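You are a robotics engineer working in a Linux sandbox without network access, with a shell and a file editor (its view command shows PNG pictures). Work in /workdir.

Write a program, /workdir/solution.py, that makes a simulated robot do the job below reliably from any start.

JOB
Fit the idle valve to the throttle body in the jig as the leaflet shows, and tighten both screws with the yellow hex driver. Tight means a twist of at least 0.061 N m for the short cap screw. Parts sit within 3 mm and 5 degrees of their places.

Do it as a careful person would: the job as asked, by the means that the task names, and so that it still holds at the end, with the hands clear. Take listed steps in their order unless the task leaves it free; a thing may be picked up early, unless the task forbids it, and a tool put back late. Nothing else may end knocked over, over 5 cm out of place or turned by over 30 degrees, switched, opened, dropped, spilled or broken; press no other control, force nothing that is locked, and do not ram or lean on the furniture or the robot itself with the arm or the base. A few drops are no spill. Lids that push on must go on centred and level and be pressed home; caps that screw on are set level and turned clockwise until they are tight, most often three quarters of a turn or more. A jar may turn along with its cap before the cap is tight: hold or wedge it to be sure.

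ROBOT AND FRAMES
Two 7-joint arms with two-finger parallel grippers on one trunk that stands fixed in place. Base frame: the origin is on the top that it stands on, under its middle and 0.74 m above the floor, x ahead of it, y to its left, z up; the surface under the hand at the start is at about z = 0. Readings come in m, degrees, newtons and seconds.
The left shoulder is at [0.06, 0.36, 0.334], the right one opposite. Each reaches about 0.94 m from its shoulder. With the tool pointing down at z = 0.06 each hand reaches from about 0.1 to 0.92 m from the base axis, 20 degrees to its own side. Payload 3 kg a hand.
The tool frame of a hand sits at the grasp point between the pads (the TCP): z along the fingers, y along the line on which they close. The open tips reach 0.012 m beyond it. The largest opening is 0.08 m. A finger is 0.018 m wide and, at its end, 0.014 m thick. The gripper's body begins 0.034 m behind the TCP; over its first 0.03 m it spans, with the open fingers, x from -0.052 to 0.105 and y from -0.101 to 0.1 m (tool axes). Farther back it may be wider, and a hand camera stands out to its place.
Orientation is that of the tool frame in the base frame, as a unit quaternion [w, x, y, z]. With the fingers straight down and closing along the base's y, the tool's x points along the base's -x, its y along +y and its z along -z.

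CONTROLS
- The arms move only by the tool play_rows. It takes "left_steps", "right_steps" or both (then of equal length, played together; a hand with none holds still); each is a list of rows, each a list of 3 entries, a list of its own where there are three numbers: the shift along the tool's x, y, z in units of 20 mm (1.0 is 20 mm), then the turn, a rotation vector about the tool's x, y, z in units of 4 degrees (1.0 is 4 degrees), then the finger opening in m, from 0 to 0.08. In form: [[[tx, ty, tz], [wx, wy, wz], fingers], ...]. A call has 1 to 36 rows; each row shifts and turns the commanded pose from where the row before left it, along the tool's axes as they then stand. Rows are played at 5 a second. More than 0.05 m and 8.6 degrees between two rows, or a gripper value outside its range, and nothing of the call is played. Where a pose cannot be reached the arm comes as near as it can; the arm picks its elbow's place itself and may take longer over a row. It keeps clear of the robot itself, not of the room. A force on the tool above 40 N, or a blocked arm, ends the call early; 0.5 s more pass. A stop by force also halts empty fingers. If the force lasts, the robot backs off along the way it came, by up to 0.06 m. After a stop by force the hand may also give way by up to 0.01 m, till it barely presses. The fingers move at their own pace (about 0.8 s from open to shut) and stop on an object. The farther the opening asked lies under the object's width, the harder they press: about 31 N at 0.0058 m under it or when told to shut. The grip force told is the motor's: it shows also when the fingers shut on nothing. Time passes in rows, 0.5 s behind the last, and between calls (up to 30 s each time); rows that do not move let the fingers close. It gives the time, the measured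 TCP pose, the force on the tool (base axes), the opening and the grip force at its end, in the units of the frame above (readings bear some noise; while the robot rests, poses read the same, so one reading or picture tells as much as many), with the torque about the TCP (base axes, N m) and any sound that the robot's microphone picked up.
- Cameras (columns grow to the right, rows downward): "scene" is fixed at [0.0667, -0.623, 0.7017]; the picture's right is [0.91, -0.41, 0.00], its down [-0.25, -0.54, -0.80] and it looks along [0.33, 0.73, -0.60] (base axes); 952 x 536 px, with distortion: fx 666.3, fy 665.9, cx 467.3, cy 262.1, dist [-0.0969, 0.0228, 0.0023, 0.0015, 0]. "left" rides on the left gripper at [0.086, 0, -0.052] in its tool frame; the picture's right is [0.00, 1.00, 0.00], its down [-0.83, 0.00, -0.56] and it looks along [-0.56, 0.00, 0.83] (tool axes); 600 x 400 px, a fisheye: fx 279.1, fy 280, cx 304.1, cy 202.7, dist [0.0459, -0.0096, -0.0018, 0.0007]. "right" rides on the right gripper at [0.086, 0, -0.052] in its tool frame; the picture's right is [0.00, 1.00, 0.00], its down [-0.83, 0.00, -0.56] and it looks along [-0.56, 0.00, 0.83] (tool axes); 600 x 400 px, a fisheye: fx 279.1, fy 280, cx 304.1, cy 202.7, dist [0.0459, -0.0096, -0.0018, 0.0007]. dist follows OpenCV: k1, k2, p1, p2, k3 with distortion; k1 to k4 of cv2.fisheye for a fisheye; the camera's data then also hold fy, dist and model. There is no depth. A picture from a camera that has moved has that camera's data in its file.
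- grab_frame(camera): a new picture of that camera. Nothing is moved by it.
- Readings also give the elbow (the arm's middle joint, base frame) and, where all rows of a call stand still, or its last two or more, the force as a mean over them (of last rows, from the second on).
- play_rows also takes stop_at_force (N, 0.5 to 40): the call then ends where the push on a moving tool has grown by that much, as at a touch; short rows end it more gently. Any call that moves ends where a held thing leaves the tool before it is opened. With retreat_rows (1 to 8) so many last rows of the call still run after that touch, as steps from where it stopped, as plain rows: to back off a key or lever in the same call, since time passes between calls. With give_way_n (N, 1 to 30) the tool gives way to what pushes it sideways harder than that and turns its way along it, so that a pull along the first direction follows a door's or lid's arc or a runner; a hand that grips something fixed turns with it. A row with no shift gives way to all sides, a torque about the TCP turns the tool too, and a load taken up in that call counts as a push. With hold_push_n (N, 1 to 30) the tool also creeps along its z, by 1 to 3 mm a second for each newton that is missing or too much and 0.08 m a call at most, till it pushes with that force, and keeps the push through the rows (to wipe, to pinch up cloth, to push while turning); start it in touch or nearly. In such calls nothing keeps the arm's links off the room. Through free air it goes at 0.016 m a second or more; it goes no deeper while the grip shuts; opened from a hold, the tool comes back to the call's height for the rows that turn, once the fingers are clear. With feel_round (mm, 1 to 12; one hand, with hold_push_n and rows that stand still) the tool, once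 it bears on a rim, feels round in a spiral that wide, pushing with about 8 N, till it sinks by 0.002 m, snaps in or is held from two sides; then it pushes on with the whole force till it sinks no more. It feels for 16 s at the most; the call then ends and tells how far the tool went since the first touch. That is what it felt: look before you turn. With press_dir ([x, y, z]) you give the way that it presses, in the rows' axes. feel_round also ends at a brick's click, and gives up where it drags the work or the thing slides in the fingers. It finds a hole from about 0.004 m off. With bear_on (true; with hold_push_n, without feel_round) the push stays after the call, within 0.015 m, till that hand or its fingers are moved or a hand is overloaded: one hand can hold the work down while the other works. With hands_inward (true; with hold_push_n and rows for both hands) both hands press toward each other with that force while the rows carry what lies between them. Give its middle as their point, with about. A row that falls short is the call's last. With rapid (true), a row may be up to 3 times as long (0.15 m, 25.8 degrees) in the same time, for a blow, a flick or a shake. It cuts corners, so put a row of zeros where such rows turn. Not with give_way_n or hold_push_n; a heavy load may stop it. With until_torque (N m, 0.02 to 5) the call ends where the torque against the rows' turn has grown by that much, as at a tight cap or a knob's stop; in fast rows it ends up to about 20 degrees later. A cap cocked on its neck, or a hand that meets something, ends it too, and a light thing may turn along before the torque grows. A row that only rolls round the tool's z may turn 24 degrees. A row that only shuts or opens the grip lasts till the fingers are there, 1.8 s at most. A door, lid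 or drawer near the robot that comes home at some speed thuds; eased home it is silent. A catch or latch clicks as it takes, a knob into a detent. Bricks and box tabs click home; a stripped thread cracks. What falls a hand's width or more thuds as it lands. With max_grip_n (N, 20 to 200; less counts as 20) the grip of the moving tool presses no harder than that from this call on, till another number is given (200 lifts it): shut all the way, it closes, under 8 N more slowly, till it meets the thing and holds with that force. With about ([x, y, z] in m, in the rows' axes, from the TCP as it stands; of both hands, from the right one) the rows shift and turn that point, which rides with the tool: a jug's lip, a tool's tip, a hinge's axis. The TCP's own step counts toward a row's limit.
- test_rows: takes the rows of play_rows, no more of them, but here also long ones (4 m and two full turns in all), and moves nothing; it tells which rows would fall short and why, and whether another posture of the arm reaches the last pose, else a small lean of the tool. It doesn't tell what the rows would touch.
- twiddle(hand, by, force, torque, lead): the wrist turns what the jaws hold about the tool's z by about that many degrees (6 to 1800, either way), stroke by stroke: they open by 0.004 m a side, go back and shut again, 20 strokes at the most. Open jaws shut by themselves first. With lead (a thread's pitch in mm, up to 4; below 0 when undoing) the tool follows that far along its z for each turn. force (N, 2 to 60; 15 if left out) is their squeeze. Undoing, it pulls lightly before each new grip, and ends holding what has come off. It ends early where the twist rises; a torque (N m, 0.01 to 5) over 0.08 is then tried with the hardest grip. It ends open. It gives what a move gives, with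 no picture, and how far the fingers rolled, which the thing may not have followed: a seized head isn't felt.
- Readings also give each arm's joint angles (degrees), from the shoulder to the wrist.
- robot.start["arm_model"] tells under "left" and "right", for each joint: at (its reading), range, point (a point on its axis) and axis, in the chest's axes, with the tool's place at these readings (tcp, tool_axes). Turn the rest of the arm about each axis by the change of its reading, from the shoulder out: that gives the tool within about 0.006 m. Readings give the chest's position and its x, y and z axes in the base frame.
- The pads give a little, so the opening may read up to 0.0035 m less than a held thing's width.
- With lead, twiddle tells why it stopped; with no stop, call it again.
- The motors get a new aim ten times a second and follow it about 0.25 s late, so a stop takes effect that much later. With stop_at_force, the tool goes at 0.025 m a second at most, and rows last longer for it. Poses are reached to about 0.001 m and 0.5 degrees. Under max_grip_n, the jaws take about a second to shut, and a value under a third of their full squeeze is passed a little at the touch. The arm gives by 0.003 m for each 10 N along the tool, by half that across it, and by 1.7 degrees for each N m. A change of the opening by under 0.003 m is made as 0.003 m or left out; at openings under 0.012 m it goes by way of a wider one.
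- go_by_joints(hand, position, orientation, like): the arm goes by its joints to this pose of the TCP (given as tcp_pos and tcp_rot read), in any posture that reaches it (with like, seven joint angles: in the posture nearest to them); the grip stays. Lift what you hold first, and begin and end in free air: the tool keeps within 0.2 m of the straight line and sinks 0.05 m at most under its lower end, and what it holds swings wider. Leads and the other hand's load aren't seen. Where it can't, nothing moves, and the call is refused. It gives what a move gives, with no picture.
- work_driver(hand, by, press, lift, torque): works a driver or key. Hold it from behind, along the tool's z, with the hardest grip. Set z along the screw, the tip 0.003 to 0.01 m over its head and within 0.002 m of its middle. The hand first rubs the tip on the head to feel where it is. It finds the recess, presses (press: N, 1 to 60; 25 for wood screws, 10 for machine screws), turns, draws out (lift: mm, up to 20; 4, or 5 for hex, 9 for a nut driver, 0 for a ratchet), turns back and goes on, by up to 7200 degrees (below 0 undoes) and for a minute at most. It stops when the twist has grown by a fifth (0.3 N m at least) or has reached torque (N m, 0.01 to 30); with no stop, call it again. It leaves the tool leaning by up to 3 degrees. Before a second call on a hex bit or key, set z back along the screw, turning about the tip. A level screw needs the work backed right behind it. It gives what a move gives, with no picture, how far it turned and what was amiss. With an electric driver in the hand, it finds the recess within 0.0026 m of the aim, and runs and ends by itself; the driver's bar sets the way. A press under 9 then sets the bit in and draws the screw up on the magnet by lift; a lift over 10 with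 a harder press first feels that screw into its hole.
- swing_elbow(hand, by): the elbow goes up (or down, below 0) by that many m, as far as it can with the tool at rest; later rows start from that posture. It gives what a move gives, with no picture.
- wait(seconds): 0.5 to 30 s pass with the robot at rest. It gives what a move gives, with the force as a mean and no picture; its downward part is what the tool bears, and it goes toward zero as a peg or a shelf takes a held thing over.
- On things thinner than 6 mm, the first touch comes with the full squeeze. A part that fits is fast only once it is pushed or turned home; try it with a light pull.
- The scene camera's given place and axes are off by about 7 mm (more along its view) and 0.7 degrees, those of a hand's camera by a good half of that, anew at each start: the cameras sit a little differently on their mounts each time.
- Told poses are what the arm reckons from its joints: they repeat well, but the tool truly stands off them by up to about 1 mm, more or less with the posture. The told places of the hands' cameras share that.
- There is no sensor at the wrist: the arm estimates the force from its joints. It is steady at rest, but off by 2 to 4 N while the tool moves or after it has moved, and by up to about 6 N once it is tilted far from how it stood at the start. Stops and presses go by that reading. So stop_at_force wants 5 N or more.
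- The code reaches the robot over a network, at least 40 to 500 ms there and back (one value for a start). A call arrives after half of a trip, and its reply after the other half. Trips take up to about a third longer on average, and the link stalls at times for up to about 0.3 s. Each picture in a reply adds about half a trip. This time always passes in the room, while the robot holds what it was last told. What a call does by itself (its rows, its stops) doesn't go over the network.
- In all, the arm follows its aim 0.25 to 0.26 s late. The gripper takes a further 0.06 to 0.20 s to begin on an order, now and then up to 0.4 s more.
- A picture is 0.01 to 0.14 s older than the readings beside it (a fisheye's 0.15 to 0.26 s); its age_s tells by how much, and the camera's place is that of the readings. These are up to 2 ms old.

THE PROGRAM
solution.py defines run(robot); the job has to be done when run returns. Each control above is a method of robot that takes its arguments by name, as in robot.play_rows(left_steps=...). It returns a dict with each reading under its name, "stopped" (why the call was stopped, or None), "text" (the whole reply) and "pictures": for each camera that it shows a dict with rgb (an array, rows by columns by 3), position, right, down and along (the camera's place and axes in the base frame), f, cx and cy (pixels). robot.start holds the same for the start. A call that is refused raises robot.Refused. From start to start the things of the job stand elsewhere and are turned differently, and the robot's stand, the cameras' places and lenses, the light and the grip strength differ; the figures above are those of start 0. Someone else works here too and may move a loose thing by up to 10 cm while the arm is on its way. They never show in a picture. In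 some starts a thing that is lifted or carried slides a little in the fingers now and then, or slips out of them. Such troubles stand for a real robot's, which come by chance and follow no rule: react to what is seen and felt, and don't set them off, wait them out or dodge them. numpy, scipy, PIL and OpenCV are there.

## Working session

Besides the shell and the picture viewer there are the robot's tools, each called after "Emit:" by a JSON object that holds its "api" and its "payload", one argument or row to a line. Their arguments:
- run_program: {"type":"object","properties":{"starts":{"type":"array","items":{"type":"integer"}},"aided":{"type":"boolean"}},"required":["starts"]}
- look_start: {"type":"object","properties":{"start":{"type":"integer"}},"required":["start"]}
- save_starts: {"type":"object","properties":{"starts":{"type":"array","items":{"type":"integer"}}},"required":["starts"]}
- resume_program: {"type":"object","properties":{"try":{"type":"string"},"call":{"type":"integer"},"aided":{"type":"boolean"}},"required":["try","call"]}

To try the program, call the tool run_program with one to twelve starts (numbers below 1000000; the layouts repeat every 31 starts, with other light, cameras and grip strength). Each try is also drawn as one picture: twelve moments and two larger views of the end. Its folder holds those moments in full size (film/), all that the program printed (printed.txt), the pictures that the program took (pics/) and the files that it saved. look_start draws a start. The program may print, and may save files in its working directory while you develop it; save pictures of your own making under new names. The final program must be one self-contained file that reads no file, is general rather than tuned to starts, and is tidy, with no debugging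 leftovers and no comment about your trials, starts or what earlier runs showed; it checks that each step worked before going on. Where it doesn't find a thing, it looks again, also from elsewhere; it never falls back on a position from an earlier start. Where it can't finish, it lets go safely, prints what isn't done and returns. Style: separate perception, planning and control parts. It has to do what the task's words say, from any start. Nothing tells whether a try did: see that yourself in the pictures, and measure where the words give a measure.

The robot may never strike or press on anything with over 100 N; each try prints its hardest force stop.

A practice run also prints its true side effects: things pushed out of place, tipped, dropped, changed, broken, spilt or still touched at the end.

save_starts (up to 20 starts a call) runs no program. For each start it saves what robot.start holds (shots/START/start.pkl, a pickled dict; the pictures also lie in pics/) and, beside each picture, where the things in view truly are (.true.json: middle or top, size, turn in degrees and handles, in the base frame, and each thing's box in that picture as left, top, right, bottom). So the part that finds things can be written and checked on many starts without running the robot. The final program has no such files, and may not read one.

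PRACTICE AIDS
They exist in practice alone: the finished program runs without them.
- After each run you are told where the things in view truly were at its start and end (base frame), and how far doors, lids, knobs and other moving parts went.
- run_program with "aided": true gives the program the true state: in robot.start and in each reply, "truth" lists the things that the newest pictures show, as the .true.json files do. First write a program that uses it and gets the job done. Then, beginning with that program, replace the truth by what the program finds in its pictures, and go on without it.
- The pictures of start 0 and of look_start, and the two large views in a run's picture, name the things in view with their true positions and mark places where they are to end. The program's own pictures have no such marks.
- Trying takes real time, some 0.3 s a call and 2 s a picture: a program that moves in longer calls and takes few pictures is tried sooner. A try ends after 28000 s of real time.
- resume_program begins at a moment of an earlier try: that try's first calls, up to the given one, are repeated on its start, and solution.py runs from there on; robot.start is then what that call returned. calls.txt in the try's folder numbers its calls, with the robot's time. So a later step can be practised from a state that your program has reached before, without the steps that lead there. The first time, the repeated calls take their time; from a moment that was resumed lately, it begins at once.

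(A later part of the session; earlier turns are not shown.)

```bash
cd /workdir && ls && wc -l src/*
```

```text
build.sh
pics
runs
shots
solution.py
src
start0
w
   305 src/a_geometry.py
   123 src/b_models.py
   447 src/c_perception.py
   539 src/d_planning.py
   249 src/e_control.py
   685 src/f_job.py
  2348 total
```

```bash
cd /workdir && cat src/b_models.py
```

```text
# ======================================================================================
# Models: the parts, the fixtures and the hand. Solids with a colour are looked for in
# pictures; those without one are only kept clear of.
# ======================================================================================

def lozenge():
    points = np.vstack([circle(18.5, corners=64), circle(9, 24), circle(9, -24)]).astype(np.float32)
    return cv2.convexHull(points)[:, 0]


# Each part has its origin at its lower end and its z upward, as it stands when fitted.
SLIDE = Thing("slide", [rod(8, (0, 23.8), "brass"), hole(3, (0, 0, 23.8))], 1.5 * MM)
MOTOR = Thing("motor", [rod(1.6, (0, 8.5), "any"), rod(7.6, (8.5, 14.4), "black"), rod(15.4, (14.4, 18.3), "any"),
                        rod(11.4, (18.3, 41.8), "brass"), rod(9.4, (41.8, 60), "black")], 2 * MM)
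PLATE = Thing("plate", [Solid(lozenge(), 0, 4 * MM, "black"), hole(11.8, (0, 0, 4), "any"),
                        hole(2.7, (24, 0, 4), "any"), hole(2.7, (-24, 0, 4), "any")], 2 * MM)
SCREW = Thing("screw", [rod(2.45, (0, 15.8), "steel"), rod(4.1, (15.8, 20.8), "any"), hole(2.3, (0, 0, 20.8), "any")], 1.2 * MM)
DRIVER = Thing("driver", [rod(2.1, (0, 66), "black"), rod(8, (66, 78), "any"), rod(12, (78, 85), None, corners=6),
                          rod(15.5, (85, 147), "brass", corners=6), rod(11, (147, 151.9), None, corners=6),
                          hole(8.5, (0, 0, 152), "black")], 3 * MM)

# How a loose part may rest (degrees by which its axis leans), and the colour that gives it away.
RESTS = {"slide": (0, 90, 180), "motor": (0, 99, 180), "plate": (0,), "screw": (84,), "driver": (90,)}
TELLTALE = {"slide": "brass", "motor": "brass", "plate": "black", "screw": "steel", "driver": "brass"}


@dataclass(frozen=True)
class Neck:
    """A stretch by which a part can be held. Heights are in mm along the part's own z."""
    width: float
    span: tuple
    bare: tuple                         # the pads keep above the first height, and better above the second
    top: float                          # the palm keeps above this height
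    spins: range = range(0, 360, 15)    # about its z, which put its y on the line that the pads close on
    leans: tuple = range(-84, 85, 14)   # of the fingers against its z
    slack: float = 2.8                  # how much less than its width the opening may read


NECKS = {
    "slide": [Neck(16, (0, 23.8), (8, 13), 23.8, leans=(-84, -70, -56, -28, -14, 0, 14, 28, 56, 70, 84))],
    "motor": [Neck(18.8, (41.8, 60), (43, 44), 60), Neck(22.8, (18.3, 41.8), (20, 22), 60)],
    "plate": [Neck(37, (0, 4), (-2.5, -2), 42, range(0, 360, 180), range(-12, 13, 6))],
    "screw": [Neck(8.2, (15.8, 20.8), (6, 11), 20.8)],
    "driver": [Neck(31, (90, 145), (86, 87), 152, slack=7)],
}
OVERTURNING = {     # by which a part that stands on its head can be tipped onto its side
    "slide": [Neck(16, (0, 23.8), (-20, -19), 23.8, leans=range(150, 211, 10))],
    "motor": [Neck(22.8, (18.3, 41.8), (20, 22), 60, leans=range(150, 211, 10))],
}
WORKING_GRIP = Neck(27, (113, 132), (86, 87), 152, range(0, 360, 60), range(1))

# The fixtures are bolted down in one pattern. Its origin lies on the table, under the valve's bore.
BOSS_TOP, POST_TOP, POST_Y = 101.5, 105.4, 24.1     # mm
PLATE_TOP, STAND_TOP = (POST_TOP + 4) * MM, 50 * MM
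STAND = shift(np.array([40, -260, 4]) * MM) @ turn(Z, 90)   # the driver's pose in its stand
JIG = Thing("jig", [
    box((-50.3, 63.7), (-85, 85), (0, 12), "base"),
    *[rod(6.4, (12, 13), "metal", (x, y, 0)) for x in (-41, 56) for y in (-76.2, 76.2)],
    *[rod(5, (13, 18), None, (x, y, 0), corners=8) for x in (-41, 56) for y in (-76.2, 76.2)],
    box((34, 49), (-35, 35), (12, 72), "any"),
    box((27, 34), (-31, 31), (16, 74)),
    rod(24, (-25, 27), None, (0, 0, 46), X, 16), rod(20, (-41, -25), None, (0, 0, 46), X, 16),
    rod(9, (-31, 39), None, (-10, 0, 46), Y, 12), rod(18.5, (39, 47), None, (-10, 0, 46), Y, 16),
    rod(5, (47, 51), None, (-10, 0, 46), Y, 8),
    box((-26, 6), (-44, -30), (34, 58)), box((-40, -26), (-43, -31), (39, 52)),
    rod(16.1, (62, BOSS_TOP), "metal"), hole(8.2, (0, 0, BOSS_TOP)),
    *[rod(6.6, (50, POST_TOP), "metal", (0, y, 0)) for y in (-POST_Y, POST_Y)],
    *[hole(2.45, (0, y, POST_TOP)) for y in (-POST_Y, POST_Y)],
], 2.5 * MM)
HOLDERS = Thing("holders", [
    box((7, 53), (148, 292), (0, 3), "metal"), box((7, 53), (164.5, 275.5), (3, 21), "metal"),
    hole(8.3, (30, 185, 21)), hole(8.3, (30, 255, 21)),
    box((-94, -46), (152, 248), (0, 3), "metal"),
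    box((-90, -50), (181, 186), (3, 14), "metal"), box((-90, -50), (214, 219), (3, 14), "metal"),
    box((-90, -50), (-252, -148), (0, 3), "metal"), box((-90, -50), (-236.5, -163.5), (3, 20), "metal"),
    hole(2.8, (-70, -222, 20)), hole(2.8, (-70, -178, 20)),
    box((20, 60), (-291, -229), (0, 3), "metal"), box((20, 60), (-275, -245), (3, 50), "metal"),
    hole(2.8, (40, -260, 50)),
    *[rod(4.2, (3, 6.5), None, (x, y, 0), corners=8) for x, ys in (
        (30, (156, 284)), (-70, (160, 240, -156, -244)), (40, (-237, -283))) for y in ys],
])

# The leaflet leans back along its x from its lower edge, whose middle is its origin.
LEAFLET = Thing("leaflet", [Solid(np.array(profile) * MM, -half * MM, half * MM, colour, turn(X, 90))
                            for profile, half, colour in (([(0, 0), (3, 0), (152, 265), (149, 265)], 210, "any"),
                                                          ([(1, 0), (193, 0), (153, 264), (150, 264)], 209, None))], 8 * MM)
TABLE = Thing("table", [box((-1500, 1500), (-1500, 1500), (-300, 0))])
TABLE_TINT = np.array([0.64, 1, 1.27])
TABLE_REACH = (0.36, 0.61)      # from the bore, to within a little of the table's edges
NEAR_EDGE = 0.01                # parts are looked for ahead of this x
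GANTRY = Thing("gantry", [box((385, 900), (-1500, 1500), (0, 1500))])     # the posts and the sign on its far edge
MAST = Thing("mast", [rod(51, (0, 48), corners=16), rod(44, (48, 87), corners=12), box((-102, 73), (-30, 30), (86, 110)),
                      rod(32, (110, 400), corners=12), rod(50, (400, 1000), corners=12)])
UNSEEN = Thing("unseen", [box((100, 1000), (-900, 900), (0, 275)), box((640, 1000), (-1500, 1500), (0, 1500))])
UNSEEN_PARTS = Thing("unseen", [box((100, 1000), (-900, 900), (0, 75))])

SIDES = ("left", "right")
CAMERA = aligned(np.array([-0.5627, 0, 0.8266]), (0.086, 0, -0.052), Y)
WIDE_OPEN = 0.08
PAD = np.array([[x, 0, z] for x in (-9, 9) for z in (-7, 12)]) * MM
PALM = Thing("palm", [
    box((-22, 22), (-101, 101), (-60, -34)), box((-32, 32), (-101, 101), (-100, -55)),
    box((-52, -22), (-17, 17), (-85, -42)), box((67, 105), (-15, 15), (-81, -48)),
    box((30, 80), (-10, 10), (-105, -65)), rod(45, (-160, -100), corners=12),
    rod(30, (-147, -103), at=(42, 42, 0), corners=12),
])


@functools.lru_cache(maxsize=None)
def fingers(opening):
    half = max(opening / 2 / MM, 0.01)
    return Thing("fingers", [solid for way in (-1, 1) for solid in (
        box((-9, 9), (way * half, way * (half + 14)), (-7, 12)),
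        box((-10.5, 10.5), (way * (half + 4), way * (half + 19)), (-15, -7)),
        box((-10.5, 10.5), (way * (half + 4), way * (half + 26)), (-34, -15)))])


def limb(start, end, radius):
    """A stretch of an arm, with some room to spare at both ends."""
    length = np.linalg.norm(end - start)
    return Solid(circle(radius / MM, corners=12), -0.7 * radius, length + 0.7 * radius, None, aligned(end - start, start))
```

```bash
cd /workdir && cat src/a_geometry.py
```

```text
"""Fit the idle valve to the throttle body in the jig and tighten both screws.

The order is the leaflet's: slide, stepper motor, retaining plate, two screws, hex driver.

Parts of the program: geometry, models, perception, planning, control, and the job itself.
Lengths are in metres (shapes are drawn in millimetres); poses are 4 x 4 matrices.
"""
import contextlib
import copy
import functools
import itertools
from dataclasses import dataclass, replace

import cv2
import numpy as np
from scipy.ndimage import map_coordinates
from scipy.spatial.transform import Rotation

# ======================================================================================
# Geometry
# ======================================================================================

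MM = 0.001
X, Y, Z = np.eye(3)


def unit(vector):
    return vector / np.linalg.norm(vector, axis=-1, keepdims=True)


def heading(degrees):
    """The level unit vector that lies so many degrees to the left of x."""
    return np.array([np.cos(np.radians(degrees)), np.sin(np.radians(degrees)), 0.0])


def grid(xs, ys, zs):
    return np.stack(np.meshgrid(xs, ys, zs, indexing="ij"), -1).reshape(-1, 3).astype(float)


def frame(axes=np.eye(3), at=(0, 0, 0)):
    pose = np.eye(4)
    pose[:3, :3], pose[:3, 3] = axes, at
    return pose


def shift(vector):
    return frame(at=vector)


def raised(pose, height):
    return shift(height * Z) @ pose


def turn(axis, degrees):
    return twist(np.r_[0, 0, 0, np.radians(degrees) * axis])


def twist(change):
    """The pose made of a shift and a rotation vector, six numbers in all."""
    return frame(cv2.Rodrigues(np.asarray(change[3:], float))[0], change[:3])


def difference(start, end):
    """The six numbers for which start @ twist(numbers) is end."""
    step = inverse(start) @ end
    return np.r_[step[:3, 3], Rotation.from_matrix(step[:3, :3]).as_rotvec()]


def inverse(pose):
    return frame(pose[:3, :3].T, -pose[:3, :3].T @ pose[:3, 3])


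def apply(pose, points):
    """Points carried by a pose, or by each of a stack of poses, which may have points of their own."""
    if pose.ndim == 2:
        return points @ pose[:3, :3].T + pose[:3, 3]
    return points @ pose[:, :3, :3].transpose(0, 2, 1) + pose[:, None, :3, 3]


def aligned(axis, at, side=X):
    """A pose with its z along axis and its x as near to side as can be."""
    axis = unit(axis)
    if abs(axis @ unit(side)) > 0.99:
        side = np.roll(axis, 1) * [1, -1, 1]
    across = unit(np.cross(axis, side))
    return frame(np.column_stack([np.cross(across, axis), across, axis]), at)


def apart(one, other):
    """The distance between the origins of two poses."""
    return np.linalg.norm(one[:3, 3] - other[:3, 3])


def angle(one, other):
    """The angle between two directions, in degrees."""
    return np.degrees(np.arccos(np.clip(unit(one) @ unit(other), -1, 1)))


class Solid:
    """A convex prism: an anticlockwise polygon drawn out along z, and then placed."""

    def __init__(self, polygon, low, high, colour=None, pose=np.eye(4)):
        self.polygon, self.low, self.high = np.asarray(polygon, float), low, high
        self.colour, self.pose = colour, pose
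        self.sides = np.roll(self.polygon, -1, 0) - self.polygon
        self.outward = unit(np.column_stack([self.sides[:, 1], -self.sides[:, 0], 0 * self.sides[:, 0]]))
        self.corners = apply(pose, np.vstack([self._level(self.polygon, low), self._level(self.polygon, high)]))
        self.normals = np.vstack([self.outward, -Z, Z]) @ pose[:3, :3].T
        self.offsets = (self.corners @ self.normals.T).max(0)
        self.bounds = self.corners.min(0), self.corners.max(0)

    @staticmethod
    def _level(points, height):
        return np.column_stack([points, np.full(len(points), height)])

    def _rim(self, spacing):
        """Evenly spread points round the polygon, and the side that each lies on."""
        lengths = np.linalg.norm(self.sides, axis=1)
        ends = np.cumsum(lengths)
        count = max(8, int(ends[-1] / spacing))
        runs = (np.arange(count) + 0.5) * ends[-1] / count
        side = np.searchsorted(ends, runs)
        return self.polygon[side] + self.sides[side] * (1 - (ends[side] - runs) / lengths[side])[:, None], side

    def _heights(self, spacing):
        count = int(round((self.high - self.low) / spacing))
        return self.low + (np.arange(count) + 0.5) * (self.high - self.low) / max(count, 1)

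    def edges(self, spacing):
        """Points on the edges, each with its tangent and the normals of the two faces that meet there."""
        rim, side = self._rim(spacing)
        along, same = self._level(unit(self.sides), 0)[side], np.ones((len(rim), 1))
        rows = [(self._level(rim, self.high), along, self.outward[side], same * Z)]
        if self.high - self.low > 0.1 * MM:
            rows.append((self._level(rim, self.low), along, self.outward[side], same * -Z))
        rows += [(self._level(self.polygon, height), np.tile(Z, (len(self.polygon), 1)), self.outward,
                  np.roll(self.outward, 1, 0)) for height in self._heights(spacing)]
        points, *directions = map(np.vstack, zip(*rows))
        return np.stack([apply(self.pose, points)] + [d @ self.pose[:3, :3].T for d in directions], 1)

    def skin(self, spacing):
        """Points on the faces, each with its normal."""
        rim, side = self._rim(spacing)
        middle = self.polygon.mean(0)
        rings = max(1, int(round(np.linalg.norm(rim - middle, axis=1).min() / spacing)))
        cap = np.vstack([(middle + (rim - middle) * ring / (rings + 0.5))[::int(round(rings / ring))]
                         for ring in range(1, rings + 1)])
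        rows = [(self._level(cap, height), np.tile(way, (len(cap), 1)))
                for height, way in ((self.low, -Z), (self.high, Z))]
        rows += [(self._level(rim, height), self.outward[side]) for height in self._heights(spacing)]
        points, normals = map(np.vstack, zip(*rows))
        return np.stack([apply(self.pose, points), normals @ self.pose[:3, :3].T], 1)

    def shell(self, spacing):
        """Points all over the solid, corners and edges included."""
        smooth = len(self.polygon) > 8
        edges = self.edges(spacing)
        edges = edges[(edges[:, 2] * edges[:, 3]).sum(1) < 0.8]
        return np.vstack([self.skin(spacing)[:, 0], edges[:, 0], self.corners[:0 if smooth else None]])

    def distance(self, points):
        """How far points lie outside (below 0: inside); never more than the true distance."""
        return (points @ self.normals.T - self.offsets).max(-1)

    def hides(self, points, eye):
        """Whether the solid stands between the eye and each point."""
        height = points @ self.normals.T - self.offsets + 0.01 * MM
        slope = (eye - points) @ self.normals.T
        crossing = -height / np.where(np.abs(slope) < 1e-12, 1e-12, slope)
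        enters = np.where(slope < 0, crossing, 0).max(1).clip(0)
        leaves = np.where(slope >= 0, crossing, 1).min(1).clip(None, 1)
        return (leaves - enters) * np.linalg.norm(eye - points, axis=1) > 0.01 * MM


def circle(radius, x=0, y=0, corners=32):
    angles = np.arange(corners) * 2 * np.pi / corners
    return np.column_stack([x + radius * np.cos(angles), y + radius * np.sin(angles)]) * MM


def box(xs, ys, zs, colour=None):
    (x0, x1), (y0, y1) = sorted(xs), sorted(ys)
    return Solid(np.array([[x0, y0], [x1, y0], [x1, y1], [x0, y1]]) * MM, zs[0] * MM, zs[1] * MM, colour)


def rod(radius, span, colour=None, at=(0, 0, 0), axis=Z, corners=32):
    """A cylinder that runs over span along an axis through at."""
    return Solid(circle(radius, corners=corners), span[0] * MM, span[1] * MM, colour, aligned(axis, np.array(at) * MM))


def hole(radius, at, colour="hole", axis=Z):
    """The mouth of a hole, drawn as a thin disc on its face."""
    return rod(radius, (-0.02, 0.04), colour, at, axis)


class Thing:
    """Solids that move together. Edge and skin points are spaced by grain."""

    def __init__(self, name, solids, grain=4 * MM):
        self.name, self.solids, self.grain, self.pose = name, solids, grain, np.eye(4)
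        corners = np.vstack([solid.corners for solid in solids])
        self.bounds = corners.min(0), corners.max(0)
        self._samples = {}

    def at(self, pose):
        placed = copy.copy(self)
        placed.pose = pose
        return placed

    @property
    def corners(self):
        return apply(self.pose, np.vstack([solid.corners for solid in self.solids]))

    @property
    def middle(self):
        return apply(self.pose, np.mean(self.bounds, axis=0))

    def _sampled(self, kind, spacing):
        """The samples of one kind from all solids, and the colour of the solid that each is from."""
        if (kind, spacing) not in self._samples:
            parts = [getattr(solid, kind)(spacing) for solid in self.solids]
            colours = np.repeat([solid.colour or "" for solid in self.solids], [len(part) for part in parts])
            self._samples[kind, spacing] = np.concatenate(parts), colours
        return self._samples[kind, spacing]

    def shell(self, spacing):
        return apply(self.pose, self._sampled("shell", spacing)[0])

    def outline(self, eye):
        """Points and tangents, in its own frame, of the edges of its coloured solids that the eye sees."""
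        eye = apply(inverse(self.pose), eye)
        edges, colours = self._sampled("edges", self.grain)
        points, tangents, one, other = edges.transpose(1, 0, 2)
        front = [((eye - points) * normal).sum(1) > 0 for normal in (one, other)]
        crease = front[0] & front[1] & ((one * other).sum(1) < 0.8)
        keep = np.flatnonzero(((front[0] != front[1]) | crease) & (colours != ""))
        keep = keep[~self._hides(points[keep], eye)]
        return points[keep], tangents[keep]

    def patches(self, eye):
        """Points, in its own frame, on the coloured faces that the eye sees well, and their colours."""
        eye = apply(inverse(self.pose), eye)
        skin, colours = self._sampled("skin", self.grain)
        keep = np.flatnonzero(((unit(eye - skin[:, 0]) * skin[:, 1]).sum(1) > 0.45) & (colours != ""))
        keep = keep[~self._hides(skin[keep, 0], eye)]
        return skin[keep, 0], colours[keep]

    def _hides(self, points, eye):
        hidden = np.zeros(len(points), bool)
        slope = np.where(np.abs(eye - points) < 1e-12, 1e-12, eye - points)

        def crossing(bounds, among):
            ends = [(bound - points[among]) / slope[among] for bound in bounds]
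            return among[np.minimum(*ends).max(1).clip(0) < np.maximum(*ends).min(1).clip(None, 1)]

        near = crossing(self.bounds, np.arange(len(points)))
        for solid in self.solids if len(near) else ():
            among = crossing(solid.bounds, near[~hidden[near]])
            hidden[among] = solid.hides(points[among], eye)
        return hidden

    def hides(self, points, eye):
        back = inverse(self.pose)
        return self._hides(apply(back, points), apply(back, eye))

    def distance(self, points, reach):
        """How far points lie from it; distances beyond reach are given as reach."""
        points = apply(inverse(self.pose), points)
        distances = np.full(len(points), float(reach))

        def within(bounds, among):
            for k in (2, 1, 0):
                among = among[(points[among, k] > bounds[0][k] - reach) & (points[among, k] < bounds[1][k] + reach)]
            return among

        near = within(self.bounds, np.arange(len(points)))
        for solid in self.solids if len(near) else ():
            among = within(solid.bounds, near)
            distances[among] = np.minimum(distances[among], solid.distance(points[among]))
        return distances

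    def nears(self, low, high):
        """Whether it may reach into the box between two corners."""
        corners = apply(self.pose, grid(*np.transpose(self.bounds)))
        return (corners.max(0) > low).all() and (corners.min(0) < high).all()


class Field:
    """Short distances to things, tabled round a spot on the table so that they are quick to ask for."""

    CELL, HALF, REACH = 2.5 * MM, 0.19, 8 * MM

    def __init__(self, things, spot):
        self.low = np.r_[spot[:2] - self.HALF, -0.01]
        steps = np.arange(0, 2 * self.HALF, self.CELL)
        cells = self.low + grid(steps, steps, steps[:100])
        self.table = np.min([thing.distance(cells, self.REACH) for thing in things if thing.nears(cells[0], cells[-1])], 0)
        self.table = self.table.reshape(len(steps), len(steps), -1)

    def distance(self, points, reach):
        return map_coordinates(self.table, (points - self.low).T / self.CELL, order=1, cval=self.REACH).clip(None, reach)

    def nears(self, low, high):
        return True
```

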